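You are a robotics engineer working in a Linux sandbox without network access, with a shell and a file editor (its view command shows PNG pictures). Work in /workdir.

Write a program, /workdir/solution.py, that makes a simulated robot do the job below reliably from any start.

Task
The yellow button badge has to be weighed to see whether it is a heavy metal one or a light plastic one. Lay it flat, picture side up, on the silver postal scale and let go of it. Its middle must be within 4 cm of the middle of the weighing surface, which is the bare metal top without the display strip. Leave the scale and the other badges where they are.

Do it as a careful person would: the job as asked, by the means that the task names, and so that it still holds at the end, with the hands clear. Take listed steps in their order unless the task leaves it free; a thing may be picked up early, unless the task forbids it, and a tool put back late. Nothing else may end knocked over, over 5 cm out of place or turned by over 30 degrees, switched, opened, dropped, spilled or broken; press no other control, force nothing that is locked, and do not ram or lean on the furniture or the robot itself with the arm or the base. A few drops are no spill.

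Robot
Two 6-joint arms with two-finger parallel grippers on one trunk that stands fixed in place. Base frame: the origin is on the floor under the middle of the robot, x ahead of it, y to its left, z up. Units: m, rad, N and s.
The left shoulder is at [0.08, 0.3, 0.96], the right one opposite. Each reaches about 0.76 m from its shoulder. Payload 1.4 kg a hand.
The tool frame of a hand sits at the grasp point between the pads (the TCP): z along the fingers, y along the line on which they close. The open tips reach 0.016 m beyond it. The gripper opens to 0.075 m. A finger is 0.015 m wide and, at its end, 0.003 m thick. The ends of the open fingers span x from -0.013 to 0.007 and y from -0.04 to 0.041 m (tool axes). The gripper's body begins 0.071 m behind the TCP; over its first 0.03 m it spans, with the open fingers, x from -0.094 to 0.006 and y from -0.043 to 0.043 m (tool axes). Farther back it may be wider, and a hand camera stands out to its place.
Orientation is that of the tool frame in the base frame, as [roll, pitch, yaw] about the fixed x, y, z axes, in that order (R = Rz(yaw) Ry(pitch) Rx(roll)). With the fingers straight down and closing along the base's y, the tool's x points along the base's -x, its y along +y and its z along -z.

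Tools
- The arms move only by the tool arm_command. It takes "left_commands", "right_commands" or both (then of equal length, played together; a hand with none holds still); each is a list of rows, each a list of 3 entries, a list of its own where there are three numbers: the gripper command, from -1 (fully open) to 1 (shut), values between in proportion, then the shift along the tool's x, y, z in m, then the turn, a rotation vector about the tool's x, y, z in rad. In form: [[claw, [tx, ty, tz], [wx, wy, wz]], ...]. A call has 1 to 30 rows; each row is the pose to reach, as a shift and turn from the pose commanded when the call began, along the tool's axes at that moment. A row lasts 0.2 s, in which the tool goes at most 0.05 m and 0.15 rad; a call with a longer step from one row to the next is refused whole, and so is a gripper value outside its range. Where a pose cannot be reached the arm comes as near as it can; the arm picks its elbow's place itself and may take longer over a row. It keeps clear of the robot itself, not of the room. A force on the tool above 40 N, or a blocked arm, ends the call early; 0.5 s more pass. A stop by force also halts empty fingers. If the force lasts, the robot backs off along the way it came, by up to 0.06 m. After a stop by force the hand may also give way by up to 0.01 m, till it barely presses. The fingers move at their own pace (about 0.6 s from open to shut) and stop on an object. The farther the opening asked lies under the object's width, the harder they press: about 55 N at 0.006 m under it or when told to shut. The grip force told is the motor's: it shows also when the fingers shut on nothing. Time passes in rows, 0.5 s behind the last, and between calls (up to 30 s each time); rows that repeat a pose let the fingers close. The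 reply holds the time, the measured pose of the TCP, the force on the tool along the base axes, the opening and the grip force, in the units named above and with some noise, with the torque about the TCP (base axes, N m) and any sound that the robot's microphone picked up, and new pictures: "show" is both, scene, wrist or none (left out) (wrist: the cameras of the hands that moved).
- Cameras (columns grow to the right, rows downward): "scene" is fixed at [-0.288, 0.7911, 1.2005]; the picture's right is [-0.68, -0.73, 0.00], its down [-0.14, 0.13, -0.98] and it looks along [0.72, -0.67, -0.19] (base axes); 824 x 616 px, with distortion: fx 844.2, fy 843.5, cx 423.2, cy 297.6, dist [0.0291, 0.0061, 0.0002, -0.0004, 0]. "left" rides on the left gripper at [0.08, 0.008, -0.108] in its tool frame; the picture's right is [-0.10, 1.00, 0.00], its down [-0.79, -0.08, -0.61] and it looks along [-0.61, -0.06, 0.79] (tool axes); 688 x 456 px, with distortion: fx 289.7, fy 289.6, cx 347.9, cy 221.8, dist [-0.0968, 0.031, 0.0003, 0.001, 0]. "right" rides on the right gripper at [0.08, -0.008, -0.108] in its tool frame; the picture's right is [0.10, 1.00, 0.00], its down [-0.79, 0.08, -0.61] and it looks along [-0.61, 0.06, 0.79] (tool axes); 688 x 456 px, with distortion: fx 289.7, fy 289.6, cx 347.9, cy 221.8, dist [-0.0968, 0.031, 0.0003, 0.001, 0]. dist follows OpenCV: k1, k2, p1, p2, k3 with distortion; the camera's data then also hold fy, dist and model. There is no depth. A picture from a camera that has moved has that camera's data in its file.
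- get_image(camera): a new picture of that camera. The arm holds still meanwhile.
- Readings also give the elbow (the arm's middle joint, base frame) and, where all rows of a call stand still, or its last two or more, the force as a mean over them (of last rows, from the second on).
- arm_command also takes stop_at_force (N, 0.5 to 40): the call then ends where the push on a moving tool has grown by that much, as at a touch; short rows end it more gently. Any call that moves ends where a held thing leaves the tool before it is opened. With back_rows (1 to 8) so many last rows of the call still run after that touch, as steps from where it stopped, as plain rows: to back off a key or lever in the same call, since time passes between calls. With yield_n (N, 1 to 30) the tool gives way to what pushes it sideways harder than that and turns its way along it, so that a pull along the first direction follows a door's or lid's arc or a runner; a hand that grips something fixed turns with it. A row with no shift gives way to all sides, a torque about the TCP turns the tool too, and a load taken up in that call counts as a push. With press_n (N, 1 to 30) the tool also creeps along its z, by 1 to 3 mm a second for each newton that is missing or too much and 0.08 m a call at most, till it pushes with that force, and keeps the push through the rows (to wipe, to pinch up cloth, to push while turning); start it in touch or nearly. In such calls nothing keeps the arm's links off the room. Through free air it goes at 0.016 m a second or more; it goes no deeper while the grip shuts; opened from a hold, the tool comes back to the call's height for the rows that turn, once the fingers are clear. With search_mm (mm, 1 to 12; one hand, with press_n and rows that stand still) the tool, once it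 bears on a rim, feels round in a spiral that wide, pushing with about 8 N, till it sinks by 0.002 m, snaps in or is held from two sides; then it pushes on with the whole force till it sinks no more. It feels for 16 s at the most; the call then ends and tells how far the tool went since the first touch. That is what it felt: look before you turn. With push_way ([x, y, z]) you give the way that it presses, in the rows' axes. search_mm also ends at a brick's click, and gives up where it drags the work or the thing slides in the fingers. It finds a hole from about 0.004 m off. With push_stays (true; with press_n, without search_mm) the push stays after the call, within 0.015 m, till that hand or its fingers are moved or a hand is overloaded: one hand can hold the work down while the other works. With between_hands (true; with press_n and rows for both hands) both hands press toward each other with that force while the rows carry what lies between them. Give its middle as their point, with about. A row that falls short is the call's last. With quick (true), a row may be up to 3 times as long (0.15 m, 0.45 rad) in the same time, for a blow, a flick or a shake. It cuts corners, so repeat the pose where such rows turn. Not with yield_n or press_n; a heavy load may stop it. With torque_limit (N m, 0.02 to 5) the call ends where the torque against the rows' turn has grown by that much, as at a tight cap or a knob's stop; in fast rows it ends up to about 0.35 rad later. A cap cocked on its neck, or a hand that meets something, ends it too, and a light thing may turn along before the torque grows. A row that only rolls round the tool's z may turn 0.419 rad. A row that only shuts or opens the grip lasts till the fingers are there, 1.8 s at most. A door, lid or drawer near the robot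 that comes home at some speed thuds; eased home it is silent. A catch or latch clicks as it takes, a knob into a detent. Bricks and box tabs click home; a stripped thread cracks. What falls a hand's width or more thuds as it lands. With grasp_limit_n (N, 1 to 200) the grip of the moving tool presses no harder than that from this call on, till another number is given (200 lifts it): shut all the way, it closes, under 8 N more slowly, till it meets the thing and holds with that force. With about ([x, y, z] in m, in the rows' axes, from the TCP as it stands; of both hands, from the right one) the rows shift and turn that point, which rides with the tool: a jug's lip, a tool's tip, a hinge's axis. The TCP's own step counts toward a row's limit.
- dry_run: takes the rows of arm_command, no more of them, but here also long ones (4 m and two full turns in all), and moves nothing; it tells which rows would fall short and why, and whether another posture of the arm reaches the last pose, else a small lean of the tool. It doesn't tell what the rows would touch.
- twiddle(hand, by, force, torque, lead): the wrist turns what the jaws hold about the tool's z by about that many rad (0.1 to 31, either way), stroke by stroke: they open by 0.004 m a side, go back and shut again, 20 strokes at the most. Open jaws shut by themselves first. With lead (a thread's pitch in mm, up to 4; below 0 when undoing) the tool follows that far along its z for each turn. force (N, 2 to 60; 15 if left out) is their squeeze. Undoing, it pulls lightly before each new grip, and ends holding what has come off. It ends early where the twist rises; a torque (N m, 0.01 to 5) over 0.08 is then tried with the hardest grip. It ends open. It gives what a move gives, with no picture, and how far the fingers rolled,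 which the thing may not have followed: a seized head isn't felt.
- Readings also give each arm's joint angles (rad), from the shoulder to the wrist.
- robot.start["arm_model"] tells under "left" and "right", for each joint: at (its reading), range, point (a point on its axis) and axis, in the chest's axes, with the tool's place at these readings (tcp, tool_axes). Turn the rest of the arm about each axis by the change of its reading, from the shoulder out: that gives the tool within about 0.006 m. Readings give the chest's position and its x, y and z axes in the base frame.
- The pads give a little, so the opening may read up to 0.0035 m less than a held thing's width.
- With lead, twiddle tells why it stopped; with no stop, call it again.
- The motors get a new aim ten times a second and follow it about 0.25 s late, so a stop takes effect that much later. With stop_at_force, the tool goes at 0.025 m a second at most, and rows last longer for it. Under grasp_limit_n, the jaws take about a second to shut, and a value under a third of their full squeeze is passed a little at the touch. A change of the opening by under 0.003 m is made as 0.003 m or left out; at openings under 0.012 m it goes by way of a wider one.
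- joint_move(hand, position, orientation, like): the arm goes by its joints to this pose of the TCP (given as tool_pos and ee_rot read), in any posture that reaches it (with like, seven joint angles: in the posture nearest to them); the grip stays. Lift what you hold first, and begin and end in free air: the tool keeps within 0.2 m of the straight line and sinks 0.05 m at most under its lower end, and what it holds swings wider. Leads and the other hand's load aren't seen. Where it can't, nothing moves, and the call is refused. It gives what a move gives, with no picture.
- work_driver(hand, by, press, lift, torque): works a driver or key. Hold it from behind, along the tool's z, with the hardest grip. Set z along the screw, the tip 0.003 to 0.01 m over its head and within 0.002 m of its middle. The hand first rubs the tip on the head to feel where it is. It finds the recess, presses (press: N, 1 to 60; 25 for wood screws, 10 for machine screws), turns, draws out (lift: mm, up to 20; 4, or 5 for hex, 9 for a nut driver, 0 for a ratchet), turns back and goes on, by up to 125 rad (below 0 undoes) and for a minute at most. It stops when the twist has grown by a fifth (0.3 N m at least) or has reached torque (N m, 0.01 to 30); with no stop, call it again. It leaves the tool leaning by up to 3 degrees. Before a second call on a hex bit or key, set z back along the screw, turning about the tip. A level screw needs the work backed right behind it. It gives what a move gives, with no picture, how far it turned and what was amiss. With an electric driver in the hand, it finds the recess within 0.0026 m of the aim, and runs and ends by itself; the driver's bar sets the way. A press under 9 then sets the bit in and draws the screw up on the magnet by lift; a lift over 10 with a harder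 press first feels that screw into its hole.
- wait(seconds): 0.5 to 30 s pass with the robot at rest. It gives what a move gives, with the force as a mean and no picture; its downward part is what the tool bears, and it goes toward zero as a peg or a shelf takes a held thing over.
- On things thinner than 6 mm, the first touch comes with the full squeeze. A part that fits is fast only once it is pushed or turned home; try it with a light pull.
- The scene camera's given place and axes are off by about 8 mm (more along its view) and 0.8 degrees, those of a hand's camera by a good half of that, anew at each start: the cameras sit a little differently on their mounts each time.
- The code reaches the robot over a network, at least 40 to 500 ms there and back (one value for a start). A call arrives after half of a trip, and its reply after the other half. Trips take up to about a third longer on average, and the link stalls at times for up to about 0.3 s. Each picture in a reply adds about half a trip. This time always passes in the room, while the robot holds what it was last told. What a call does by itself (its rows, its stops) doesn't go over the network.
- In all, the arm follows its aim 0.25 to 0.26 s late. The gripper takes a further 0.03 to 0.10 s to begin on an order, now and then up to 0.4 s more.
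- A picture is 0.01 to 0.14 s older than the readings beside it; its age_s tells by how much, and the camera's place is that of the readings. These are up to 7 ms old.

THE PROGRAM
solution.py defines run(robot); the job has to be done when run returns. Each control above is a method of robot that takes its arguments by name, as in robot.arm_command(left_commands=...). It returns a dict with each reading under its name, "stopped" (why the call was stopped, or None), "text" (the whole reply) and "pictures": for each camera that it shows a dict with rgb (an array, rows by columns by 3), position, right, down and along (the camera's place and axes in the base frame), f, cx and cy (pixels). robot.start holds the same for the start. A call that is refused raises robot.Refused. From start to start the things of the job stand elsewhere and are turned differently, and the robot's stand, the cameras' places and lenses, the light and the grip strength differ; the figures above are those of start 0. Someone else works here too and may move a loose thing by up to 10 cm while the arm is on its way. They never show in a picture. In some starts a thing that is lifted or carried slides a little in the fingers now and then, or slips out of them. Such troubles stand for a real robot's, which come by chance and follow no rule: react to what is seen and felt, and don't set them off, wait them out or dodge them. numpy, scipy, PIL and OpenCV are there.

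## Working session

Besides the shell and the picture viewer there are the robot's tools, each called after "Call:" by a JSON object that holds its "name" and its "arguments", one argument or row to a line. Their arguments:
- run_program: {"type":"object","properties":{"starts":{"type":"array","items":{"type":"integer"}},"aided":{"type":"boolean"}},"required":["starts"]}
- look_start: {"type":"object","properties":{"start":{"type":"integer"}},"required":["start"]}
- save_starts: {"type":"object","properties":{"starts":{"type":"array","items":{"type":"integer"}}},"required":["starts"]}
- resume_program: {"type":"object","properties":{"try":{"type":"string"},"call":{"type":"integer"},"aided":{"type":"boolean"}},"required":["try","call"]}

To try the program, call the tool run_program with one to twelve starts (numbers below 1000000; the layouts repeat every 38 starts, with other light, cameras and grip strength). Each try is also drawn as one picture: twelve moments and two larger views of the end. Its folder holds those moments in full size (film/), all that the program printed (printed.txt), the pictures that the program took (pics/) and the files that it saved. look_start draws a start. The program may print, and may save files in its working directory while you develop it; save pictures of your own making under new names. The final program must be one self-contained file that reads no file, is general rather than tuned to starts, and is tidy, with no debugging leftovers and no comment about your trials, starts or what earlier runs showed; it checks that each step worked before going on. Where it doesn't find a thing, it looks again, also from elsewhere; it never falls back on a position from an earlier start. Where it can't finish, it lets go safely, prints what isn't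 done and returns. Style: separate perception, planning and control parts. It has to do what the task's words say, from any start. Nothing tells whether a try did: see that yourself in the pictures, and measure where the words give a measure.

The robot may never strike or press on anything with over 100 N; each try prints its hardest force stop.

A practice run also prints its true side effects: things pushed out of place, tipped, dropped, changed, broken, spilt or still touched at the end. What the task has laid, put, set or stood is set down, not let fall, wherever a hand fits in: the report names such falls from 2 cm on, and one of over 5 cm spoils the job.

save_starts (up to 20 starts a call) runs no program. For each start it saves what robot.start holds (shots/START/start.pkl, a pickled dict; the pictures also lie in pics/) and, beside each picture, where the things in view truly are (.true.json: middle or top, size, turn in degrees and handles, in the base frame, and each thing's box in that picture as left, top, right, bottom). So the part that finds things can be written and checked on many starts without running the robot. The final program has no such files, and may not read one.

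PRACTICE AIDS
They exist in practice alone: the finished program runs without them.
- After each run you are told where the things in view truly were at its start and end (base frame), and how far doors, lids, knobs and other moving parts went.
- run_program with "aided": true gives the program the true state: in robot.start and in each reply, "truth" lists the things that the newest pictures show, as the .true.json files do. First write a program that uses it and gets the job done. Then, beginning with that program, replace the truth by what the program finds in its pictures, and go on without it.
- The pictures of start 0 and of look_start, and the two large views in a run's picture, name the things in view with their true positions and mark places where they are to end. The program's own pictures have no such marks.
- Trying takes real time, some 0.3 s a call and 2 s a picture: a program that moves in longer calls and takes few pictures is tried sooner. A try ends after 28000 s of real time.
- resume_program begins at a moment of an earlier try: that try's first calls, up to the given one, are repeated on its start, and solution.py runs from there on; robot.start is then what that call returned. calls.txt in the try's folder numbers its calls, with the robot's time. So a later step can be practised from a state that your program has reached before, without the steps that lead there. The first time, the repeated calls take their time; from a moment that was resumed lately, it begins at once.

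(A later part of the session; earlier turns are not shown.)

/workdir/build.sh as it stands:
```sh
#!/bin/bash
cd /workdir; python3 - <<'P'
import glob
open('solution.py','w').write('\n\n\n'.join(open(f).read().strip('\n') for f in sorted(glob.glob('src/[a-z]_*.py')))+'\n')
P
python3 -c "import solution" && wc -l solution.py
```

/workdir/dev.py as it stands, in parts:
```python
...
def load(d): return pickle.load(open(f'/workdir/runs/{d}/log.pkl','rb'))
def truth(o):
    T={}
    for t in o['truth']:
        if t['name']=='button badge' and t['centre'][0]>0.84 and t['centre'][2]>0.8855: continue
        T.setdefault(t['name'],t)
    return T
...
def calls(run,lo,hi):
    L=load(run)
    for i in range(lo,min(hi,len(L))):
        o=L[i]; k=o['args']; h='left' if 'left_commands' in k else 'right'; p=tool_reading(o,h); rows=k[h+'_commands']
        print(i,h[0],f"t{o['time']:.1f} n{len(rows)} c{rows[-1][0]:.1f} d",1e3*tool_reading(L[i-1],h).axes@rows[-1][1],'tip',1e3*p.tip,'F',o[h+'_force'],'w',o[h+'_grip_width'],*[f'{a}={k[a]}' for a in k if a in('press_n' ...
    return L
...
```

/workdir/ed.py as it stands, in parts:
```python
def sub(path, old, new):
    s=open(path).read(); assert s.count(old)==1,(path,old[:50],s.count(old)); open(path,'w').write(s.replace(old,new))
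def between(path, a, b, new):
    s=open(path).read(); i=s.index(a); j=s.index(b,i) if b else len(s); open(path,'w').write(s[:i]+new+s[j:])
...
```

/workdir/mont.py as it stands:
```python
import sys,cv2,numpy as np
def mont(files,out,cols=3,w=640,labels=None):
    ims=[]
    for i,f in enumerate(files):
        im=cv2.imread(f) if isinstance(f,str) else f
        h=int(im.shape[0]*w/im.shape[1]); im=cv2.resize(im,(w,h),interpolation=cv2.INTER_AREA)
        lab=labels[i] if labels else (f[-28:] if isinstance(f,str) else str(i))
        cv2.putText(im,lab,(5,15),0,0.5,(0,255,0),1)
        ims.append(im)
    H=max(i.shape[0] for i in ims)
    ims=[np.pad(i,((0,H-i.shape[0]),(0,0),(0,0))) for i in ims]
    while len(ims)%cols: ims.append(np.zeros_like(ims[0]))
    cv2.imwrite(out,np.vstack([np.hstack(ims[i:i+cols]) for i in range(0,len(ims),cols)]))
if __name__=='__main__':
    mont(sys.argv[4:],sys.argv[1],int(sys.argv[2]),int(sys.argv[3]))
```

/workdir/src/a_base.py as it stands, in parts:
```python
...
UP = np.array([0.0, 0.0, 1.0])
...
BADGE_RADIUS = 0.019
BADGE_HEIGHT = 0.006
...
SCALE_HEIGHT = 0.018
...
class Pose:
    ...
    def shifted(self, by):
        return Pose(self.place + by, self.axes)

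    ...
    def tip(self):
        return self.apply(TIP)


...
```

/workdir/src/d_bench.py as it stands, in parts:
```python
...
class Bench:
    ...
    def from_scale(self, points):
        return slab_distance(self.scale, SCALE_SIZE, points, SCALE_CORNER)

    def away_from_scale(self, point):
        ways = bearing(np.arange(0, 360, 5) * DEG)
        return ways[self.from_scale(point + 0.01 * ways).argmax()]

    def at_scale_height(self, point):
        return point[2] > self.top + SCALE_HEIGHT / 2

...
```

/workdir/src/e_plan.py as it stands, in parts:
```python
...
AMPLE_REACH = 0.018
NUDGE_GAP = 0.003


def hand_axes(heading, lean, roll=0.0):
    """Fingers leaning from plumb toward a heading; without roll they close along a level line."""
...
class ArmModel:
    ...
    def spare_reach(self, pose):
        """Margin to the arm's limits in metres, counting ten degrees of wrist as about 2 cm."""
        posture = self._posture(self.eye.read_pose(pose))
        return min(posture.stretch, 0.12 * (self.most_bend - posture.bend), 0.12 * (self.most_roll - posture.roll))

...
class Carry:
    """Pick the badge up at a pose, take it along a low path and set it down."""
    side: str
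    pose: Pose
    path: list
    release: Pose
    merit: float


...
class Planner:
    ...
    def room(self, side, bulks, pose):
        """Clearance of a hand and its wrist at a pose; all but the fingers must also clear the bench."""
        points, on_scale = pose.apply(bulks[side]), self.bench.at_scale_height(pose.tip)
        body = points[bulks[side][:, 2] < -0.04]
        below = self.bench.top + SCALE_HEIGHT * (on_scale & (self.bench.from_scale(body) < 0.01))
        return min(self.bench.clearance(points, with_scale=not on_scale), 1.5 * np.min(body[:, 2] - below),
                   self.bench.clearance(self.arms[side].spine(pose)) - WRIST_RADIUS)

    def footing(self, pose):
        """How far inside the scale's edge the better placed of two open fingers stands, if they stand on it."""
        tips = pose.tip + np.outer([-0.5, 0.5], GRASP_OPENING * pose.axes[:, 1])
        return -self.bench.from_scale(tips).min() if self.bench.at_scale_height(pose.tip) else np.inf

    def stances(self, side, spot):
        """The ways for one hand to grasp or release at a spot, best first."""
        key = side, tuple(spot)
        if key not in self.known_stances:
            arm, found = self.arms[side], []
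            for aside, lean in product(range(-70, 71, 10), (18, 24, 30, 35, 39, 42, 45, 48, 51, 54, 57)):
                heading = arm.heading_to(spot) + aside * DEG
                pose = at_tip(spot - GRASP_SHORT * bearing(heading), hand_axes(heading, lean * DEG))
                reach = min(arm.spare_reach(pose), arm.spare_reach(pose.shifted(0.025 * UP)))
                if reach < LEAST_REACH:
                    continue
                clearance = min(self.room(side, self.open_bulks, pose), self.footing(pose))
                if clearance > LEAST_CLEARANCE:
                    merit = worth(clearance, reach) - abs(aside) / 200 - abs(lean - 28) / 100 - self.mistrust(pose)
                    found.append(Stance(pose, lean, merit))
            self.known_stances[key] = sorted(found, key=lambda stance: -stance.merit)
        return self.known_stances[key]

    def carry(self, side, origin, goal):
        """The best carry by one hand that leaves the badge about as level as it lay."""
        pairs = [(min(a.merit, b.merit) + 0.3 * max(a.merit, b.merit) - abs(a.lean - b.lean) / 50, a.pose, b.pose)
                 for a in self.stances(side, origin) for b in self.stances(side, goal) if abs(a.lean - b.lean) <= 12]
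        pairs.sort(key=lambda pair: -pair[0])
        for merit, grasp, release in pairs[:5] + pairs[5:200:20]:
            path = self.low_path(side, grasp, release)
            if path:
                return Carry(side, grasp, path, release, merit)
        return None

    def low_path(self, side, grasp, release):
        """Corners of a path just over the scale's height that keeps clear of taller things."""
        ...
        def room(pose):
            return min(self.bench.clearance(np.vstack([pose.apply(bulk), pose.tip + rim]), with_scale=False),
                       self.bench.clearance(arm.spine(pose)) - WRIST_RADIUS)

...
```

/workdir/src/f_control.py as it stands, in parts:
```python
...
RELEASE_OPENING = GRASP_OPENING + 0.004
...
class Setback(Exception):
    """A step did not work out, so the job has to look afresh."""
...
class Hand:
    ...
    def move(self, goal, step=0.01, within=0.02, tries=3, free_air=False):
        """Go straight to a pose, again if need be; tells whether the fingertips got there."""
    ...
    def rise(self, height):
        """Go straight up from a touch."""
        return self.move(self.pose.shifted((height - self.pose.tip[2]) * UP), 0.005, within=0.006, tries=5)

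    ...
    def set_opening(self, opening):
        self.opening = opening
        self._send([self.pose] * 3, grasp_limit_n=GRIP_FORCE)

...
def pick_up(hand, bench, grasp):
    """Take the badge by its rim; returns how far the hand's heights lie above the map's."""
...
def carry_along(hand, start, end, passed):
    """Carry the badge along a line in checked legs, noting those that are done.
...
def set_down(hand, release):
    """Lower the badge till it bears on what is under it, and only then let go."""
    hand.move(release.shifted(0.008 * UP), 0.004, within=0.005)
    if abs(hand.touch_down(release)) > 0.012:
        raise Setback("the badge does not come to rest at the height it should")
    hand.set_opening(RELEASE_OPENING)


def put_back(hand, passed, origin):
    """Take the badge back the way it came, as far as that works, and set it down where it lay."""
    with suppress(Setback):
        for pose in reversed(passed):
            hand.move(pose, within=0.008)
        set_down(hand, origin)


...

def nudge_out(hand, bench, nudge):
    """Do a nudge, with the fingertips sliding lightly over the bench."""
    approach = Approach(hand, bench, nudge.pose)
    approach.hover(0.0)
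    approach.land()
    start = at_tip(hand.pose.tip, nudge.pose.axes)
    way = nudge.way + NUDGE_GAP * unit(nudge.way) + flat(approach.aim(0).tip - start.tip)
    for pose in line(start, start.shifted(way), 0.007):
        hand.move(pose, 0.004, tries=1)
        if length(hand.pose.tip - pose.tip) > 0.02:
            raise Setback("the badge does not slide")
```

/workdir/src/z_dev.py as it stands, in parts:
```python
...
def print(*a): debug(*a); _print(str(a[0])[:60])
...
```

```bash
cd /workdir && python3 -c "
from dev import *
L=calls('016_start55',176,222)
for i in range(170,225):
    if 'truth' in L[i]:
        T=truth(L[i])
        print(i,[(k,np.round(v['centre'],3).tolist(),round(v.get('turn',0),1)) for k,v in T.items() if 'scale' in k or k=='button badge'])
" | cut -c1-260; cat runs/016_start55/dbg.txt | cut -c1-220 | tail -50
```

```text
176 l t361.4 n2 c-0.4 d [-0.49 -0.02 -4.  ] tip [527.63 194.74 895.6 ] F [-3.5, 0.3, -1.4] w 0.0523 
177 l t362.6 n2 c-0.4 d [ 0.51 -0.62 -4.  ] tip [530.09 194.52 895.81] F [2.4, 0.0, 1.3] w 0.0523 
178 l t363.7 n2 c-0.4 d [-1.79 -0.42 -3.99] tip [527.94 194.14 891.7 ] F [1.0, -0.5, 1.0] w 0.0523 
179 l t364.9 n2 c-0.4 d [ 0.21 -0.02 -4.  ] tip [528.2  193.75 889.5 ] F [1.4, 0.4, 1.7] w 0.0523 
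180 l t366.0 n2 c-0.4 d [ 0.01  0.38 -4.  ] tip [528.27 194.14 885.9 ] F [-1.5, -0.4, 0.1] w 0.0523 
181 l t367.2 n2 c-0.4 d [-0.09 -0.02 -4.  ] tip [529.99 194.22 885.11] F [0.9, -0.3, 0.7] w 0.0523 
182 l t368.3 n2 c-0.4 d [-1.69 -0.12 -3.99] tip [528.27 194.14 882.4 ] F [-2.5, 0.4, 1.2] w 0.0523 
183 l t369.4 n2 c-0.4 d [-0.09 -0.02 -4.  ] tip [528.4  194.35 882.3 ] F [3.5, -0.4, 5.0] w 0.0523 
184 l t370.6 n2 c-0.4 d [-0.19 -0.22 -4.  ] tip [528.29 194.01 881.91] F [-3.4, -0.3, 3.9] w 0.0523 
185 l t371.7 n2 c-0.4 d [-0.09  0.08 -3.99] tip [528.28 193.21 881.51] F [-3.7, 0.6, 4.2] w 0.0523 
186 l t372.7 n1 c-0.4 d [0. 0. 0.] tip [528.28 193.21 881.51] F [-3.0, -0.2, 5.1] w 0.0523 show=wrist 
187 l t375.4 n3 c1.0 d [0. 0. 0.] tip [527.51 193.37 881.61] F [1.1, -0.1, 6.5] w 0.0359 
188 l t377.5 n7 c1.0 d [ 0.  -0.  29.9] tip [524.37 193.98 889.98] F [-6.8, 0.2, -3.5] w 0.0359 
189 l t379.5 n6 c1.0 d [ 2.7 -0.5 21.5] tip [526.55 194.4  903.47] F [0.9, -0.2, -1.3] w 0.0359 
190 l t380.8 n3 c1.0 d [ 0.6 -0.8  8. ] tip [526.87 195.25 904.78] F [5.9, -0.1, -1.2] w 0.0359 
191 l t382.1 n3 c1.0 d [ 0.4 -1.7  6.7] tip [527.41 194.34 911.9 ] F [6.3, -0.3, -1.0] w 0.0359 
192 l t383.5 n3 c1.0 d [  4.4  -10.06  -0.39] tip [527.16 189.75 914.17] F [5.4, 0.9, -1.1] w 0.0359 
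193 l t384.6 n2 c1.0 d [ 4.6  -5.26 -2.69] tip [531.98 184.58 918.09] F [2.6, -0.2, -0.8] w 0.0359 
194 l t385.8 n2 c1.0 d [ 0.1  -0.16 -6.59] tip [533.79 183.93 916.2 ] F [-6.3, 1.9, -2.8] w 0.0359 
195 l t387.1 n3 c1.0 d [  0.26 -10.    -4.69] tip [533.06 176.35 904.46] F [3.0, 2.2, -1.9] w 0.0359 
196 l t388.2 n2 c1.0 d [ 0.66 -2.2   7.01] tip [533.13 175.17 903.67] F [6.1, 1.6, -0.8] w 0.0359 
197 l t389.4 n2 c1.0 d [ 0.66 -1.1   7.81] tip [533.76 173.44 913.31] F [1.8, 1.1, -3.2] w 0.0359 
198 l t390.7 n3 c1.0 d [  3.26 -15.19  -1.79] tip [535.44 158.41 913.28] F [4.3, 1.6, -0.7] w 0.0359 
199 l t392.3 n4 c1.0 d [  5.42 -20.88  -1.79] tip [540.19 141.28 909.56] F [5.2, -0.4, -0.9] w 0.0359 
200 l t394.0 n5 c1.0 d [  5.88 -29.51   1.91] tip [541.96 115.75 914.66] F [-3.7, 2.9, -2.3] w 0.0359 
201 l t395.2 n2 c1.0 d [ 4.38 -3.71 -3.19] tip [548.46 110.13 918.54] F [-6.5, 4.0, -2.5] w 0.0359 
202 l t396.3 n2 c1.0 d [-1.62  1.79 -6.99] tip [549.62 109.56 917.65] F [0.1, 2.1, 0.6] w 0.0359 
203 l t397.9 n4 c1.0 d [  3.14 -29.42  -6.09] tip [559.27  68.13 926.57] F [-4.0, 2.3, -0.7] w 0.0359 
204 l t399.4 n4 c1.0 d [ -5.86  11.98 -14.89] tip [557.34  75.15 910.43] F [-2.2, 0.0, 0.3] w 0.0359 
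205 l t400.6 n2 c1.0 d [-4.46  5.58  1.11] tip [557.18  76.17 910.03] F [5.7, -3.4, 2.0] w 0.0359 
206 l t401.9 n3 c1.0 d [-4.26  4.58 -2.49] tip [551.99  82.44 905.18] F [-0.7, -0.3, -0.3] w 0.0359 
207 l t403.0 n2 c1.0 d [ 0.64 -1.42 -4.01] tip [551.71  82.26 904.38] F [6.0, -3.7, 3.0] w 0.0359 
208 l t404.2 n2 c1.0 d [ 0.94 -1.22 -4.01] tip [551.72  82.76 902.08] F [7.1, -4.0, 5.8] w 0.0359 
209 l t405.3 n2 c1.0 d [ 0.94 -1.72 -4.01] tip [552.64  81.56 901.72] F [3.8, -2.2, 3.9] w 0.0359 
210 l t406.5 n2 c1.0 d [ 0.24 -0.62 -3.98] tip [552.5   81.34 901.41] F [-2.5, 0.9, 1.7] w 0.0359 
211 l t407.6 n2 c1.0 d [ 0.34 -0.42 -3.98] tip [552.44  81.27 901.2 ] F [-4.2, 2.6, 2.9] w 0.0359 
212 l t409.6 n3 c-0.5 d [0. 0. 0.] tip [553.73  81.13 902.82] F [-2.5, -0.2, 0.0] w 0.0566 
213 l t411.9 n7 c-0.5 d [ 0.   -0.   83.39] tip [555.35  80.79 972.44] F [-11.1, 5.9, -4.4] w 0.0566 
214 l t415.1 n12 c-0.5 d [-194.4   219.12  127.64] tip [ 360.67  300.61 1092.47] F [0.3, -0.4, -1.4] w 0.0566 
215 l t416.6 n3 c-1.0 d [0. 0. 0.] tip [ 360.09  300.61 1094.48] F [2.3, -0.9, 0.5] w 0.0749 
216 r t417.7 n2 c-1.0 d [ 1.    1.18 -2.06] tip [ 360.04 -298.85 1100.92] F [-3.0, 0.9, -3.3] w 0.0749 
217 l t419.7 n6 c-1.0 d [-27.72 126.12   5.54] tip [ 330.24  427.47 1099.02] F [-1.6, -2.2, -2.3] w 0.0749 
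218 l t420.6 n1 c-1.0 d [0. 0. 0.] tip [ 330.24  427.47 1099.02] F [-1.3, -1.4, -2.1] w 0.0749 show=wrist 
219 l t423.7 n11 c-1.0 d [  -9.52 -275.93    1.04] tip [ 318.98  154.36 1102.61] F [-1.4, 2.3, -2.7] w 0.0749 
220 l t424.7 n1 c-1.0 d [0. 0. 0.] tip [ 318.98  154.36 1102.61] F [-2.6, 1.8, -2.9] w 0.0749 show=wrist 
221 l t427.0 n7 c-1.0 d [ 41.7  145.32  -2.56] tip [ 360.66  298.64 1099.21] F [-0.7, -0.7, -0.5] w 0.0749 
DROP at 15.47
Looking again: dropped on purpose.
#48 #50 #52 #54 #56 #58 
badge [537.4 181.3 876.1]  pan [554.   80.  894.1]
CARRY left 0.60 (0.537,0.183) r0.491 aside -70 lean 45 roll 0 spare 52 -> (0.538,0.240) r0.481 aside -0 lean 45 roll 0 spare 177 corners 2
#60 Looking again: the badge is not where it was.
#64 #66 #68 #70 #72 #74 #76 #78 #80 #82 #84 #86 
badge [534.5 180.8 876.1]  pan [554.   80.  894.1]
NUDGE left 0.50 (0.560,0.173) r0.516 aside -15 lean 24 roll -90 spare 78 way [-43.5  11.6   0. ]
#88 Looking again: the badge is not where it was.
#92 #94 #96 #98 #100 #102 #104 #106 #108 #110 #112 #114 #116 #118 #120 #122 #124 #126 
badge [529.2 182.1 885.1] propped pan [554.   80.  894.1]
NUDGE left 1.16 (0.530,0.148) r0.494 aside 3 lean 24 roll 0 spare 61 way [ 0. 25.  0.]
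#128 sight 1 [-2.3 -0.3  4.4] off [34.9 -7.   0. ]
width 0.00
#133 sight 2 [-3.9  0.6  7.2] off [-1.4  1.4  0. ]
#135 sight 3 [-4.   0.8  7.4] off [-1.3  1.3  0. ]
touch -4.29 [0.1 0.1]
#153 #155 #157 #159 #161 #163 
badge [530.7 188.  876.1]  pan [554.   80.  894.1]
CARRY left 1.06 (0.531,0.190) r0.483 aside -70 lean 30 roll 0 spare 43 -> (0.552,0.081) r0.539 aside 0 lean 30 roll 0 spare 50 corners 2
#165 sight 1 [-2.6 -0.1  5.1] off [50.  -4.5  0. ]
#169 sight 2 [-2.9  3.3  8.5] off [-3.8 -1.6  0. ]
#172 sight 3 [-2.8  4.6  8.8] off [-1.   1.6  0. ]
touch -5.49 [ 0.1 -0.9]
#186 sight 3 [-2.8  4.6  8.8] off [-1. -0.  0.]
width 35.90
touch 1.70 [-0.3  0.3]
#218 #220 #222 #224 #226 #228 
badge [560.5  88.2 885.1] propped pan [582.4  -7.7 894.1]
NUDGE left 1.07 (0.566,0.054) r0.563 aside 2 lean 33 roll 0 spare 42 way [-4.3 24.6  0. ]
#230 sight 1 [-3.9  0.8  5.5] off [47.1 -1.1  0. ]
width 0.00
#235 sight 2 [-6.   3.3  9.7] off [-3.3  1.5  0. ]
#237 sight 3 [-6.4  4.  10.3] off [0.2 0.8 0. ]
touch -6.21 [ 1.2 -0.3]
Looking again: the badge does not slide.
#260 #262 #264 #266 #268 #270 
badge [555.   98.8 876.1]  pan [582.4 -11.7 894.1]
CARRY left 1.27 (0.554,0.101) r0.533 aside -50 lean 39 roll 0 spare 51 -> (0.581,-0.011) r0.606 aside 0 lean 39 roll 0 spare 28 corners 2
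#272 sight 1 [-1.6 -0.7  4.8] off [58.  -4.9  0. ]
#277 sight 2 [-2.4  2.9  8.1] off [-3.   1.1  0. ]
#279 sight 3 [-2.2  3.6  8.2] off [-1.3  1.   0. ]
touch -3.48 [ 0.1 -0.3]
#291 sight 4 [-0.8  0.7  5.8] off [2.9 0.5 0. ]
width 35.90
touch 2.47 [ 1.9 -1.6]
#315 #317 #319 #321 #323 #325 
badge [584.4 -13.8 894.1]  pan [578.4  -7.7 894.1]
Done: the badge lies on the scale.Traceback (most recent call last):
  File "<string>", line 7, in <module>
    print(i,[(k,np.round(v['centre'],3).tolist(),round(v.get('turn',0),1)) for k,v in T.items() if 'scale' in k or k=='button badge'])
                         ~^^^^^^^^^^
KeyError: 'centre'
```

```bash
cd /workdir && python3 -c "
from dev import *
L=load('016_start55')
for i in range(40,330):
    if i<len(L) and 'truth' in L[i]:
        print(i,round(L[i]['time']),[(t['name'][:6],np.round(t.get('centre',t.get('top',[0,0,0])),3).tolist(),t.get('turn')) for t in L[i]['truth'] if 'scale' in t['name'] or (t['name']=='button badge' and abs(t['centre'][0]-.54)<.06 and -0.05<t['centre'][1]<.22)])
" | cut -c1-260 | awk 'NR%2==0 || NR>45' | head -60; ls runs/016_start55 runs/016_start55/film; 
```

```text
41 72 [('button', [0.524, 0.182, 0.912], None), ('postal', [0.552, 0.085, 0.898], None), ('postal', [0.57, 0.085, 0.889], None), ('postal', [0.656, 0.14, 0.899], None)]
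43 76 [('button', [0.526, 0.186, 0.892], None), ('postal', [0.552, 0.085, 0.898], None), ('postal', [0.57, 0.085, 0.889], None), ('postal', [0.656, 0.14, 0.899], None)]
45 80 [('button', [0.526, 0.186, 0.892], None), ('postal', [0.552, 0.085, 0.898], None), ('postal', [0.57, 0.085, 0.889], None), ('postal', [0.656, 0.14, 0.899], None)]
47 84 [('button', [0.526, 0.186, 0.892], None), ('postal', [0.552, 0.085, 0.898], None)]
49 88 [('button', [0.526, 0.186, 0.892], None), ('postal', [0.552, 0.085, 0.898], None), ('postal', [0.57, 0.085, 0.889], None), ('postal', [0.656, 0.14, 0.899], None)]
51 91 [('button', [0.526, 0.186, 0.892], None), ('postal', [0.552, 0.085, 0.898], None), ('postal', [0.57, 0.085, 0.889], None), ('postal', [0.656, 0.14, 0.899], None)]
53 94 [('button', [0.526, 0.186, 0.892], None), ('postal', [0.552, 0.085, 0.898], None), ('postal', [0.57, 0.085, 0.889], None), ('postal', [0.656, 0.14, 0.899], None)]
55 98 [('button', [0.526, 0.186, 0.892], None), ('postal', [0.552, 0.085, 0.898], None), ('postal', [0.57, 0.085, 0.889], None), ('postal', [0.656, 0.14, 0.899], None)]
57 101 [('button', [0.526, 0.186, 0.892], None), ('postal', [0.552, 0.085, 0.898], None), ('postal', [0.57, 0.085, 0.889], None), ('postal', [0.656, 0.14, 0.899], None)]
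59 113 [('button', [0.526, 0.186, 0.892], None), ('postal', [0.552, 0.085, 0.898], None), ('postal', [0.656, 0.14, 0.899], None), ('postal', [0.57, 0.085, 0.889], None)]
61 118 [('button', [0.526, 0.186, 0.892], None), ('postal', [0.552, 0.085, 0.898], None), ('postal', [0.57, 0.085, 0.889], None), ('postal', [0.656, 0.14, 0.899], None)]
63 121 [('button', [0.526, 0.186, 0.892], None), ('postal', [0.552, 0.085, 0.898], None)]
65 126 [('button', [0.526, 0.186, 0.892], None), ('postal', [0.552, 0.085, 0.898], None), ('postal', [0.57, 0.085, 0.889], None), ('postal', [0.656, 0.14, 0.899], None)]
67 129 [('button', [0.526, 0.186, 0.892], None), ('postal', [0.552, 0.085, 0.898], None), ('postal', [0.57, 0.085, 0.889], None), ('postal', [0.656, 0.14, 0.899], None)]
69 132 [('button', [0.526, 0.186, 0.892], None), ('postal', [0.552, 0.085, 0.898], None), ('postal', [0.57, 0.085, 0.889], None), ('postal', [0.656, 0.14, 0.899], None)]
71 136 [('button', [0.526, 0.186, 0.892], None), ('postal', [0.552, 0.085, 0.898], None), ('postal', [0.57, 0.085, 0.889], None), ('postal', [0.656, 0.14, 0.899], None)]
73 139 [('button', [0.526, 0.186, 0.892], None), ('postal', [0.552, 0.085, 0.898], None), ('postal', [0.57, 0.085, 0.889], None), ('postal', [0.656, 0.14, 0.899], None)]
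75 142 [('button', [0.526, 0.186, 0.892], None), ('postal', [0.552, 0.085, 0.898], None), ('postal', [0.656, 0.14, 0.899], None), ('postal', [0.57, 0.085, 0.889], None)]
77 147 [('button', [0.526, 0.186, 0.892], None), ('postal', [0.552, 0.085, 0.898], None), ('postal', [0.57, 0.085, 0.889], None), ('postal', [0.656, 0.14, 0.899], None)]
79 150 [('button', [0.526, 0.186, 0.892], None), ('postal', [0.552, 0.085, 0.898], None), ('postal', [0.57, 0.085, 0.889], None), ('postal', [0.656, 0.14, 0.899], None)]
81 153 [('button', [0.526, 0.186, 0.892], None), ('postal', [0.552, 0.085, 0.898], None), ('postal', [0.57, 0.085, 0.889], None), ('postal', [0.656, 0.14, 0.899], None)]
83 158 [('button', [0.526, 0.186, 0.892], None), ('postal', [0.552, 0.085, 0.898], None), ('postal', [0.57, 0.085, 0.889], None), ('postal', [0.656, 0.14, 0.899], None)]
85 161 [('button', [0.526, 0.186, 0.892], None), ('postal', [0.552, 0.085, 0.898], None), ('postal', [0.57, 0.085, 0.889], None), ('postal', [0.656, 0.14, 0.899], None)]
86 162 [('button', [0.526, 0.186, 0.892], None), ('postal', [0.552, 0.085, 0.898], None), ('postal', [0.57, 0.085, 0.889], None), ('postal', [0.656, 0.14, 0.899], None)]
87 184 [('button', [0.526, 0.186, 0.892], None), ('postal', [0.552, 0.085, 0.898], None), ('postal', [0.57, 0.085, 0.889], None), ('postal', [0.656, 0.14, 0.899], None)]
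88 184 [('button', [0.526, 0.186, 0.892], None), ('postal', [0.552, 0.085, 0.898], None), ('postal', [0.57, 0.085, 0.889], None), ('postal', [0.656, 0.14, 0.899], None)]
89 188 [('button', [0.526, 0.186, 0.892], None), ('postal', [0.552, 0.085, 0.898], None), ('postal', [0.57, 0.085, 0.889], None), ('postal', [0.656, 0.14, 0.899], None)]
90 190 [('button', [0.526, 0.186, 0.892], None), ('postal', [0.552, 0.085, 0.898], None), ('postal', [0.57, 0.085, 0.889], None), ('postal', [0.656, 0.14, 0.899], None)]
91 192 [('button', [0.526, 0.186, 0.892], None), ('postal', [0.552, 0.085, 0.898], None)]
92 193 [('button', [0.526, 0.186, 0.892], None), ('postal', [0.552, 0.085, 0.898], None)]
93 196 [('button', [0.526, 0.186, 0.892], None), ('postal', [0.552, 0.085, 0.898], None), ('postal', [0.57, 0.085, 0.889], None), ('postal', [0.656, 0.14, 0.899], None)]
94 197 [('button', [0.526, 0.186, 0.892], None), ('postal', [0.552, 0.085, 0.898], None), ('postal', [0.57, 0.085, 0.889], None), ('postal', [0.656, 0.14, 0.899], None)]
95 199 [('button', [0.526, 0.186, 0.892], None), ('postal', [0.552, 0.085, 0.898], None), ('postal', [0.57, 0.085, 0.889], None), ('postal', [0.656, 0.14, 0.899], None)]
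96 200 [('button', [0.526, 0.186, 0.892], None), ('postal', [0.552, 0.085, 0.898], None), ('postal', [0.57, 0.085, 0.889], None), ('postal', [0.656, 0.14, 0.899], None)]
97 202 [('button', [0.526, 0.186, 0.892], None), ('postal', [0.552, 0.085, 0.898], None), ('postal', [0.57, 0.085, 0.889], None), ('postal', [0.656, 0.14, 0.899], None)]
98 204 [('button', [0.526, 0.186, 0.892], None), ('postal', [0.552, 0.085, 0.898], None), ('postal', [0.57, 0.085, 0.889], None), ('postal', [0.656, 0.14, 0.899], None)]
99 207 [('button', [0.526, 0.186, 0.892], None), ('postal', [0.552, 0.085, 0.898], None), ('postal', [0.57, 0.085, 0.889], None), ('postal', [0.656, 0.14, 0.899], None)]
100 208 [('button', [0.526, 0.186, 0.892], None), ('postal', [0.552, 0.085, 0.898], None), ('postal', [0.57, 0.085, 0.889], None), ('postal', [0.656, 0.14, 0.899], None)]
101 210 [('button', [0.526, 0.186, 0.892], None), ('postal', [0.552, 0.085, 0.898], None), ('postal', [0.57, 0.085, 0.889], None), ('postal', [0.656, 0.14, 0.899], None)]
102 211 [('button', [0.526, 0.186, 0.892], None), ('postal', [0.552, 0.085, 0.898], None), ('postal', [0.57, 0.085, 0.889], None), ('postal', [0.656, 0.14, 0.899], None)]
103 213 [('button', [0.526, 0.186, 0.892], None), ('postal', [0.552, 0.085, 0.898], None), ('postal', [0.656, 0.14, 0.899], None), ('postal', [0.57, 0.085, 0.889], None)]
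104 214 [('button', [0.526, 0.186, 0.892], None), ('postal', [0.552, 0.085, 0.898], None), ('postal', [0.656, 0.14, 0.899], None), ('postal', [0.57, 0.085, 0.889], None)]
105 218 [('button', [0.526, 0.186, 0.892], None), ('postal', [0.552, 0.085, 0.898], None), ('postal', [0.57, 0.085, 0.889], None), ('postal', [0.656, 0.14, 0.899], None)]
106 218 [('button', [0.526, 0.186, 0.892], None), ('postal', [0.552, 0.085, 0.898], None), ('postal', [0.57, 0.085, 0.889], None), ('postal', [0.656, 0.14, 0.899], None)]
107 221 [('button', [0.526, 0.186, 0.892], None), ('postal', [0.552, 0.085, 0.898], None), ('postal', [0.57, 0.085, 0.889], None), ('postal', [0.656, 0.14, 0.899], None)]
108 222 [('button', [0.526, 0.186, 0.892], None), ('postal', [0.552, 0.085, 0.898], None), ('postal', [0.57, 0.085, 0.889], None), ('postal', [0.656, 0.14, 0.899], None)]
109 224 [('button', [0.526, 0.186, 0.892], None), ('postal', [0.552, 0.085, 0.898], None), ('postal', [0.57, 0.085, 0.889], None), ('postal', [0.656, 0.14, 0.899], None)]
110 225 [('button', [0.526, 0.186, 0.892], None), ('postal', [0.552, 0.085, 0.898], None), ('postal', [0.57, 0.085, 0.889], None), ('postal', [0.656, 0.14, 0.899], None)]
111 228 [('button', [0.526, 0.186, 0.892], None), ('postal', [0.552, 0.085, 0.898], None), ('postal', [0.57, 0.085, 0.889], None), ('postal', [0.656, 0.14, 0.899], None)]
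112 229 [('button', [0.526, 0.186, 0.892], None), ('postal', [0.552, 0.085, 0.898], None), ('postal', [0.57, 0.085, 0.889], None), ('postal', [0.656, 0.14, 0.899], None)]
113 232 [('button', [0.526, 0.186, 0.892], None), ('postal', [0.552, 0.085, 0.898], None), ('postal', [0.57, 0.085, 0.889], None), ('postal', [0.656, 0.14, 0.899], None)]
114 233 [('button', [0.526, 0.186, 0.892], None), ('postal', [0.552, 0.085, 0.898], None), ('postal', [0.57, 0.085, 0.889], None), ('postal', [0.656, 0.14, 0.899], None)]
115 235 [('button', [0.526, 0.186, 0.892], None), ('postal', [0.552, 0.085, 0.898], None), ('postal', [0.57, 0.085, 0.889], None), ('postal', [0.656, 0.14, 0.899], None)]
116 236 [('button', [0.526, 0.186, 0.892], None), ('postal', [0.552, 0.085, 0.898], None), ('postal', [0.57, 0.085, 0.889], None), ('postal', [0.656, 0.14, 0.899], None)]
117 240 [('button', [0.526, 0.186, 0.892], None), ('postal', [0.552, 0.085, 0.898], None), ('postal', [0.57, 0.085, 0.889], None), ('postal', [0.656, 0.14, 0.899], None)]
118 241 [('button', [0.526, 0.186, 0.892], None), ('postal', [0.552, 0.085, 0.898], None), ('postal', [0.57, 0.085, 0.889], None), ('postal', [0.656, 0.14, 0.899], None)]
119 244 [('button', [0.526, 0.186, 0.892], None), ('postal', [0.552, 0.085, 0.898], None), ('postal', [0.57, 0.085, 0.889], None), ('postal', [0.656, 0.14, 0.899], None)]
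120 244 [('button', [0.526, 0.186, 0.892], None), ('postal', [0.552, 0.085, 0.898], None), ('postal', [0.57, 0.085, 0.889], None), ('postal', [0.656, 0.14, 0.899], None)]
121 247 [('button', [0.526, 0.186, 0.892], None), ('postal', [0.552, 0.085, 0.898], None), ('postal', [0.57, 0.085, 0.889], None), ('postal', [0.656, 0.14, 0.899], None)]
122 248 [('button', [0.526, 0.186, 0.892], None), ('postal', [0.552, 0.085, 0.898], None), ('postal', [0.57, 0.085, 0.889], None), ('postal', [0.656, 0.14, 0.899], None)]
runs/016_start55:
calls.txt
dbg.txt
film
film.png
log.pkl
pics
printed.txt
solution.py

runs/016_start55/film:
00_0s.png
01_27s.png
02_52s.png
03_76s.png
04_99s.png
05_136s.png
06_196s.png
07_244s.png
08_322s.png
09_402s.png
10_499s.png
11_608s.pngTraceback (most recent call last):
  File "<string>", line 6, in <module>
    print(i,round(L[i]['time']),[(t['name'][:6],np.round(t.get('centre',t.get('top',[0,0,0])),3).tolist(),t.get('turn')) for t in L[i]['truth'] if 'scale' in t['name'] or (t['name']=='button badge' and abs(t['centre'][0]-.54)<.06 and -0.05<t['centre'][1]<.22)])
    ~~~~~^^^^^^^^^^^^^^^^^^^^^^^^^^^^^^^^^^^^^^^^^^^^^^^^^^^^^^^^^^^^^^^^^^^^^^^^^^^^^^^^^^^^^^^^^^^^^^^^^^^^^^^^^^^^^^^^^^^^^^^^^^^^^^^^^^^^^^^^^^^^^^^^^^^^^^^^^^^^^^^^^^^^^^^^^^^^^^^^^^^^^^^^^^^^^^^^^^^^^^^^^^^^^^^^^^^^^^^^^^^^^^^^^^^^^^^^^^^^^^^^^^^^^^^^^^^^
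BrokenPipeError: [Errno 32] Broken pipe
```

```bash
cd /workdir && python3 -c "
from dev import *
L=load('016_start55')
prev=None
for i in range(40,len(L)):
    if 'truth' in L[i]:
        s=[(t['name'][:6],np.round(t.get('centre',t.get('top',[0,0,0])),3).tolist()) for t in L[i]['truth'] if t['name']=='postal scale' or (t['name']=='button badge' and abs(t['centre'][0]-.54)<.06 and -0.05<t['centre'][1]<.22)]
        s=sorted(s)
        if s!=prev: print(i,round(L[i]['time']),s)
        prev=s
print([t for t in L[186]['truth'] if 'scale' in t['name']])
" | cut -c1-700 | head -70
```

```text
40 71 [('button', [0.524, 0.185, 0.911]), ('postal', [0.57, 0.085, 0.889])]
41 72 [('button', [0.524, 0.182, 0.912]), ('postal', [0.57, 0.085, 0.889])]
42 74 [('button', [0.526, 0.185, 0.892]), ('postal', [0.57, 0.085, 0.889])]
43 76 [('button', [0.526, 0.186, 0.892]), ('postal', [0.57, 0.085, 0.889])]
47 84 [('button', [0.526, 0.186, 0.892])]
49 88 [('button', [0.526, 0.186, 0.892]), ('postal', [0.57, 0.085, 0.889])]
63 121 [('button', [0.526, 0.186, 0.892])]
65 126 [('button', [0.526, 0.186, 0.892]), ('postal', [0.57, 0.085, 0.889])]
91 192 [('button', [0.526, 0.186, 0.892])]
93 196 [('button', [0.526, 0.186, 0.892]), ('postal', [0.57, 0.085, 0.889])]
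147 304 [('button', [0.526, 0.191, 0.883]), ('postal', [0.57, 0.085, 0.889])]
152 314 [('button', [0.526, 0.191, 0.883])]
154 318 [('button', [0.526, 0.191, 0.883]), ('postal', [0.57, 0.085, 0.889])]
187 375 [('button', [0.527, 0.187, 0.883]), ('postal', [0.57, 0.085, 0.889])]
188 378 [('button', [0.524, 0.187, 0.89]), ('postal', [0.57, 0.085, 0.889])]
189 380 [('button', [0.526, 0.188, 0.903]), ('postal', [0.571, 0.085, 0.894])]
190 381 [('button', [0.526, 0.188, 0.904]), ('postal', [0.571, 0.085, 0.895])]
191 382 [('button', [0.526, 0.187, 0.911]), ('postal', [0.571, 0.084, 0.898])]
192 384 [('button', [0.527, 0.185, 0.913]), ('postal', [0.571, 0.084, 0.898])]
193 385 [('button', [0.531, 0.18, 0.917]), ('postal', [0.571, 0.084, 0.9])]
194 386 [('button', [0.533, 0.179, 0.916]), ('postal', [0.571, 0.084, 0.9])]
195 387 [('button', [0.533, 0.172, 0.903]), ('postal', [0.571, 0.079, 0.895])]
196 388 [('button', [0.534, 0.171, 0.902]), ('postal', [0.571, 0.078, 0.894])]
197 389 [('button', [0.534, 0.169, 0.912]), ('postal', [0.571, 0.077, 0.898])]
198 391 [('button', [0.537, 0.155, 0.912]), ('postal', [0.578, 0.062, 0.898])]
199 392 [('button', [0.543, 0.139, 0.907]), ('postal', [0.581, 0.045, 0.896])]
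200 394 [('button', [0.546, 0.115, 0.912]), ('postal', [0.586, 0.021, 0.897])]
201 395 [('button', [0.553, 0.11, 0.916]), ('postal', [0.59, 0.015, 0.899])]
202 396 [('button', [0.554, 0.109, 0.915]), ('postal', [0.591, 0.014, 0.899])]
203 398 [('button', [0.564, 0.067, 0.925]), ('postal', [0.595, -0.001, 0.889])]
204 399 [('button', [0.562, 0.073, 0.909]), ('postal', [0.595, -0.001, 0.889])]
205 401 [('button', [0.562, 0.073, 0.908]), ('postal', [0.595, -0.001, 0.889])]
206 402 [('button', [0.557, 0.079, 0.904]), ('postal', [0.595, -0.001, 0.889])]
208 404 [('button', [0.557, 0.08, 0.902]), ('postal', [0.595, -0.001, 0.889])]
209 405 [('button', [0.558, 0.079, 0.902]), ('postal', [0.595, -0.001, 0.889])]
212 410 [('button', [0.556, 0.092, 0.892]), ('postal', [0.595, -0.001, 0.889])]
213 412 [('button', [0.555, 0.093, 0.892]), ('postal', [0.595, -0.001, 0.889])]
248 476 [('button', [0.555, 0.094, 0.892]), ('postal', [0.595, -0.001, 0.889])]
253 484 [('button', [0.555, 0.096, 0.883]), ('postal', [0.595, -0.001, 0.889])]
254 485 [('button', [0.552, 0.102, 0.883]), ('postal', [0.595, -0.001, 0.889])]
292 554 [('button', [0.555, 0.1, 0.883]), ('postal', [0.595, -0.001, 0.889])]
293 556 [('button', [0.554, 0.102, 0.893]), ('postal', [0.595, -0.001, 0.889])]
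294 558 [('button', [0.555, 0.101, 0.906]), ('postal', [0.595, -0.001, 0.889])]
296 560 [('button', [0.554, 0.092, 0.911]), ('postal', [0.595, -0.001, 0.889])]
297 562 [('button', [0.561, 0.079, 0.912]), ('postal', [0.595, -0.001, 0.889])]
298 563 [('button', [0.566, 0.06, 0.911]), ('postal', [0.595, -0.001, 0.889])]
299 564 [('button', [0.571, 0.037, 0.918]), ('postal', [0.595, -0.001, 0.889])]
300 566 [('button', [0.574, 0.035, 0.911]), ('postal', [0.595, -0.001, 0.889])]
301 567 [('button', [0.583, 0.001, 0.915]), ('postal', [0.595, -0.001, 0.889])]
302 569 [('button', [0.586, -0.009, 0.911]), ('postal', [0.595, -0.001, 0.889])]
303 570 [('button', [0.584, -0.01, 0.906]), ('postal', [0.595, -0.001, 0.889])]
304 571 [('button', [0.586, -0.011, 0.902]), ('postal', [0.595, -0.001, 0.889])]
305 572 [('button', [0.587, -0.012, 0.902]), ('postal', [0.595, -0.001, 0.889])]
307 575 [('button', [0.586, -0.012, 0.902]), ('postal', [0.595, -0.001, 0.889])]
308 577 [('button', [0.585, -0.011, 0.901]), ('postal', [0.595, -0.001, 0.889])]
[{'name': 'postal scale pan', 'top': [0.552, 0.085, 0.898], 'size': [0.146, 0.14], 'yaw': 90.0}, {'name': 'postal scale', 'centre': [0.57, 0.085, 0.889], 'size': [0.17, 0.22, 0.018], 'yaw': 90.0, 'tilt': 0, 'foot_top_z': [0.88, 0.898]}, {'name': 'postal scale tare button', 'centre': [0.656, 0.14, 0.899], 'handles': [[0.656, 0.14, 0.901]], 'moves': 'slides', 'axis': [0.0, 0.0, -1.0], 'now': -0.0, 'shut_open': [0.0, 0.002]}]
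```

```bash
cd /workdir && cat t26.py; python3 t26.py 013 2>&1 | cut -c1-200 | head -40; grep -n "def away_from_scale" -B22 -A14 src/d_bench.py; cat exp6.py
```

```text
# carry heights (reading above the grasp height) call by call
from dev import *
import os,sys
for d in sorted(sum((glob.glob(f'runs/{a}_*') for a in sys.argv[1:]),[])):
    L=load(os.path.basename(d)); cur=None
    for i,o in enumerate(L[1:],1):
        h='left' if 'left_commands' in o['args'] else 'right'; p=tool_reading(o,h); held=0.03<o[h+'_grip_width']<0.04
        if held and cur is None: cur=[]; z0=p.tip; prev=p.tip
        elif held: cur.append(f"{1e3*(p.tip[2]-z0[2]):.0f}"+('>' if length(flat(p.tip-prev))>.015 else '')); prev=p.tip
        elif cur is not None: print(os.path.basename(d)[1:].replace('start',''),h[0],*cur[:12]); cur=None
13_0 l 21 32 30 13 27 33> 31> 30> 33> 38> 34 29>
13_23 l 17 20 20 30 32 27> 31> 30> 30> 29> 32> 28>
13_24 l 8 22 28 44 30 29 30> 31> 31> 30> 30> 30>
13_27 l 29 14 30 29 29> 30> 28> 41> 32 29> 30> 26
13_38 l 15 19 26 31 31 30> 30> 30> 29> 31> 31> 41>
13_4 r 12 18 29 30 30 30> 30> 29> 30> 31 29 26
13_42 r 13 25 26 33 28> 32> 29> 30> 30 27 28 25
13_52 l 6 30 33 32> 33> 30> 30> 31> 31> 31> 31> 31>
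13_61 l 27 8 29 35 30> 30> 30> 31> 31> 29> 29 31
13_63 l 11 23 25 34 31> 31> 30> 31> 30> 30> 15 15
13_63 r 14 21 24 34 30 29
13_63 l 10 19 28 33 30 30> 30> 32> 18 8 5 3
13_63 r 15 23 24 27 34> 28> 30> 29> 31> 36> 36 31
13_65 l 31 15 26 34 27> 31> 30> 29> 30> 43> 36 31
13_8 l 15 29 21 25 33 34> 37> 31 29> 32> 28 25
171-        return on_scale if self.from_scale(on_scale) < BADGE_RADIUS / 2 else on_bench, False
172-
173-    def _hull_heights(self, pictures, things):
174-        """A thing reaches no higher than where some picture shows wood behind it."""
175-        heights, standing = things * 2 * CELL, things
176-        for height in np.arange(4, MAP_LEVELS, 2) * CELL:
177-            covered = sample_all(pictures, "covered", map_points(self.top + height))
178-            standing = standing & (covered.min(0) > 0.5).filled(False)
179-            heights[standing] = height
180-        return heights
181-
182-    def _stamp_heights(self, pictures, allowed):
183-        points, heights = map_points(self.top), np.zeros(MAP_SHAPE)
184-        radius, height = np.max(STAMP_PROFILE, axis=0)
185-        for pose, footprint in find_stamps(pictures, self.top, allowed & (self.from_scale(points) > 0)):
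186-            heights = np.maximum(heights, (slab_distance(pose, footprint, points) < CELL / 2) * STAMP_BASE_HEIGHT)
187-            heights[length(points - pose.place) < radius + CELL] = height
188-        return heights
189-
190-    def from_scale(self, points):
191-        return slab_distance(self.scale, SCALE_SIZE, points, SCALE_CORNER)
192-
193:    def away_from_scale(self, point):
194-        ways = bearing(np.arange(0, 360, 5) * DEG)
195-        return ways[self.from_scale(point + 0.01 * ways).argmax()]
196-
197-    def at_scale_height(self, point):
198-        return point[2] > self.top + SCALE_HEIGHT / 2
199-
200-    def clearance(self, points, with_scale=True):
201-        """Least distance of these points from the things on the bench."""
202-        points = np.reshape(points, (-1, 3))
203-        cells = (points - [*MAP_CORNER, self.top]) / CELL
204-        room = ndimage.map_coordinates(self.room, cells.T, order=1, mode="nearest")
205-        if with_scale:
206-            beside, above = self.from_scale(points), points[:, 2] - self.scale.place[2]
207-            room = np.minimum(room, np.hypot(np.maximum(beside, 0), np.maximum(above, 0)))

# ---- experiment: let go of the badge over the scale's edge once
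_carry_out=carry_out
_state={'done':False}
def carry_out(hand,bench,carry):
    if _state['done'] or bench.from_scale(carry.release.tip)>0 or bench.from_scale(carry.pose.tip)<0.03: return _carry_out(hand,bench,carry)
    _state['done']=True
    rng=np.random.default_rng(int(abs(_LOG[0]['left_tool_pos'][0]*1e4+_LOG[0]['pictures']['left']['f']*1e3)))
    d=rng.uniform(0.000,0.018)
    if bench.pan[0]>0.575: d=d*1.2-0.014
    lift=pick_up(hand,bench,carry.pose)*UP
    corners=[c.shifted(lift) for c in carry.path]
    hand.rise(corners[0].tip[2])
    for a,b in zip(corners,corners[1:]):
        P=[p for p in line(a,b,0.001,0.05) if bench.from_scale(p.tip+0.002*unit(flat(p.axes[:,2])))>d]
        carry_along(hand,a,P[-1],[])
    hand.move(P[-1],within=0.002)
    debug('DROP at',1e3*d)
    hand.set_opening(0.045)
    raise Setback('dropped on purpose')
```

```bash
cd /workdir && cp -r src src_bak16 && cat > tmp/e.py <<'EOF'
from ed import *
sub(D,'''    def at_scale_height(self, point):
        return point[2] > self.top + SCALE_HEIGHT / 2
''','''    def at_scale_height(self, point):
        return point[2] > self.top + SCALE_HEIGHT / 2

    def way_out(self, spot, room):
        """The slide that leaves a badge on the bench this much room beside the scale."""
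        lacking = 0.0 if self.at_scale_height(spot) else BADGE_RADIUS + room - self.from_scale(spot)
        return max(lacking, 0.0) * self.away_from_scale(spot)
''')
sub(E,'''NUDGE_GAP = 0.003
''','''NUDGE_GAP = 0.003
# The scale's top overhangs its base, so a badge is drawn this far from it before it is lifted.
LIFTING_ROOM = 0.018
''')
sub(E,'''    """Pick the badge up at a pose, take it along a low path and set it down."""
    side: str
    pose: Pose
    path: list
''','''    """Grasp the badge at a pose, slide it clear of the scale, take it along a low path and set it down."""
    side: str
    pose: Pose
    slide: np.ndarray
    path: list
''')
sub(E,'''            arm, found = self.arms[side], []
            for aside, lean''','''            arm, found, slide = self.arms[side], [], self.bench.way_out(spot, LIFTING_ROOM)
            for aside, lean''')
sub(E,'''arm.spare_reach(pose.shifted(0.025 * UP)))
''','''arm.spare_reach(pose.shifted(slide + 0.025 * UP)))
''')
sub(E,'''                clearance = min(self.room(side, self.open_bulks, pose), self.footing(pose))
''','''                clearance = min(self.room(side, self.open_bulks, pose), self.footing(pose))
                if slide.any():
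                    clearance = min(clearance, self.room(side, self.open_bulks, pose.shifted(slide)),
                                    self.bench.clearance(spot + slide + BADGE_HEIGHT / 2 * UP) - BADGE_RADIUS)
''')
sub(E,'''        pairs.sort(key=lambda pair: -pair[0])
        for merit, grasp, release in pairs[:5] + pairs[5:200:20]:
            path = self.low_path(side, grasp, release)
            if path:
                return Carry(side, grasp, path, release, merit)
''','''        pairs.sort(key=lambda pair: -pair[0])
        slide = self.bench.way_out(origin, LIFTING_ROOM)
        for merit, grasp, release in pairs[:5] + pairs[5:200:20]:
            path = self.low_path(side, grasp.shifted(slide), release)
            if path:
                return Carry(side, grasp, slide, path, release, merit)
''')
between(F,'def put_back(','def nudge_out(','''def put_back(hand, passed):
    """Take the badge back the way it came, as far as that works, and set it down where it was lifted."""
    with suppress(Setback):
        for pose in reversed(passed[1:]):
            hand.move(pose, within=0.008)
        set_down(hand, passed[0])


def carry_out(hand, bench, carry):
    """Do a carry; if it fails, the hand is opened before it leaves the bench."""
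    lift = pick_up(hand, bench, carry.pose) * UP
    corners, passed = [corner.shifted(lift) for corner in carry.path], []
    try:
        if carry.slide.any() and not hand.move(hand.pose.shifted(carry.slide), 0.003, within=0.004, tries=5):
            raise Setback("the badge does not come clear of the scale")
        passed += [hand.pose, hand.pose.shifted((corners[0].tip[2] - hand.pose.tip[2]) * UP)]
        if not hand.rise(corners[0].tip[2]):
            raise Setback("the badge does not come up")
        for start, end in zip(corners, corners[1:]):
            carry_along(hand, start, end, passed)
        set_down(hand, carry.release.shifted(lift))
    except Setback:
        if passed and hand.holds_badge:
            put_back(hand, passed)
        hand.set_opening(RELEASE_OPENING)
        raise


''')
EOF
cat ed.py; PYTHONPATH=. python3 tmp/e.py && ./build.sh && diff src_bak16/f_control.py src/f_control.py; grep -n "Carry\|carry" src/z_dev.py; cat t27.py
```

```text
def sub(path, old, new):
    s=open(path).read(); assert s.count(old)==1,(path,old[:50],s.count(old)); open(path,'w').write(s.replace(old,new))
def between(path, a, b, new):
    s=open(path).read(); i=s.index(a); j=s.index(b,i) if b else len(s); open(path,'w').write(s[:i]+new+s[j:])
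A,B,C,D,E,F,G=[f'/workdir/src/{n}.py' for n in 'a_base b_camera c_badge d_bench e_plan f_control g_job'.split()]
1395 solution.py
190,191c190,191
< def put_back(hand, passed, origin):
<     """Take the badge back the way it came, as far as that works, and set it down where it lay."""
---
> def put_back(hand, passed):
>     """Take the badge back the way it came, as far as that works, and set it down where it was lifted."""
193c193
<         for pose in reversed(passed):
---
>         for pose in reversed(passed[1:]):
195c195
<         set_down(hand, origin)
---
>         set_down(hand, passed[0])
201,202c201
<     origin, corners = hand.pose, [corner.shifted(lift) for corner in carry.path]
<     passed = [origin.shifted((corners[0].tip[2] - origin.tip[2]) * UP)]
---
>     corners, passed = [corner.shifted(lift) for corner in carry.path], []
203a203,205
>         if carry.slide.any() and not hand.move(hand.pose.shifted(carry.slide), 0.003, within=0.004, tries=5):
>             raise Setback("the badge does not come clear of the scale")
>         passed += [hand.pose, hand.pose.shifted((corners[0].tip[2] - hand.pose.tip[2]) * UP)]
210,211c212,213
<         if hand.holds_badge:
<             put_back(hand, passed, origin)
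---
>         if passed and hand.holds_badge:
>             put_back(hand, passed)
13:    if isinstance(m,Carry): return f"CARRY {m.side} {m.merit:.2f} {st(m.pose)} -> {st(m.release)} corners {len(m.path)}"
# planner coverage: random displaced badges
from dev import *
import dev,os,sys,time
dev.debug=lambda *a,**k:None
from multiprocessing import Pool
MODE=sys.argv[1]; N=int(sys.argv[2])
def surf(B,p): return B.top+SCALE_HEIGHT*(B.from_scale(p)<0)
def chain(B,arms,p):
    if MODE=='prop':
        B.badge=flat(p)+(B.top+.009)*UP; B.propped=True; m=Planner(B,arms,[]).next_move()
        return ['NONE'] if m is None else [f'N{m.side[0]}{m.merit:.1f}']
    seq=[]; B.badge=flat(p)+surf(B,p)*UP
    for k in range(6):
        m=Planner(B,arms,[]).next_move()
        if m is None: return seq+['NONE']
        seq.append(('N' if isinstance(m,Nudge) else 'C')+m.side[0]+f'{m.merit:.1f}')
        p=B.badge+m.way if isinstance(m,Nudge) else m.release.tip; B.badge=flat(p)+surf(B,p)*UP
        if length(flat(B.badge-B.pan))<.03: return seq
    return seq+['LOOP']
def job(s):
    B,arms=pickle.load(open(f'tmp/map{s}.pkl','rb')); b0=B.badge.copy(); rng=np.random.default_rng(s); out=[]
    while len(out)<N:
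        if MODE=='move':
            p=b0+rng.uniform(.05,.10)*bearing(rng.uniform(0,7))
            if B.bare_at(p)<.027: continue
        else:
            p=b0+(flat(B.pan-b0))*rng.uniform(0,1)+.01*bearing(rng.uniform(0,7))
            if MODE=='prop':
                if not .014<B.from_scale(p)<.018: continue
            elif not(.019<B.from_scale(p)<.03 or -.03<B.from_scale(p)<-.002): continue
        t0=time.time(); out.append((s,p,min(length(flat(p)-a.base) for a in arms.values()),B.from_scale(p),chain(B,arms,p),time.time()-t0))
    return out
S=[s for s in range(28) if os.path.exists(f'tmp/map{s}.pkl')]
with Pool(2) as p: R=sum(p.map(job,S,1),[])
pickle.dump(R,open(f'tmp/cover_{MODE}.pkl','wb'))
bad=[r for r in R if r[4][-1] in('NONE','LOOP')]
print(len(R),'bad',len(bad),'nudged',sum(any(x[0]=='N' and x!='NONE' for x in r[4]) for r in R),'weak',sum(any(x[0]=='C' and float(x[2:])<.4 for x in r[4]) for r in R),'time max',max(r[5] for r in R))
for r in bad[:24]: print(r[0],np.round(r[1][:2]*1e3),f'D {r[2]:.3f} scale {r[3]:.3f}',*r[4])
```

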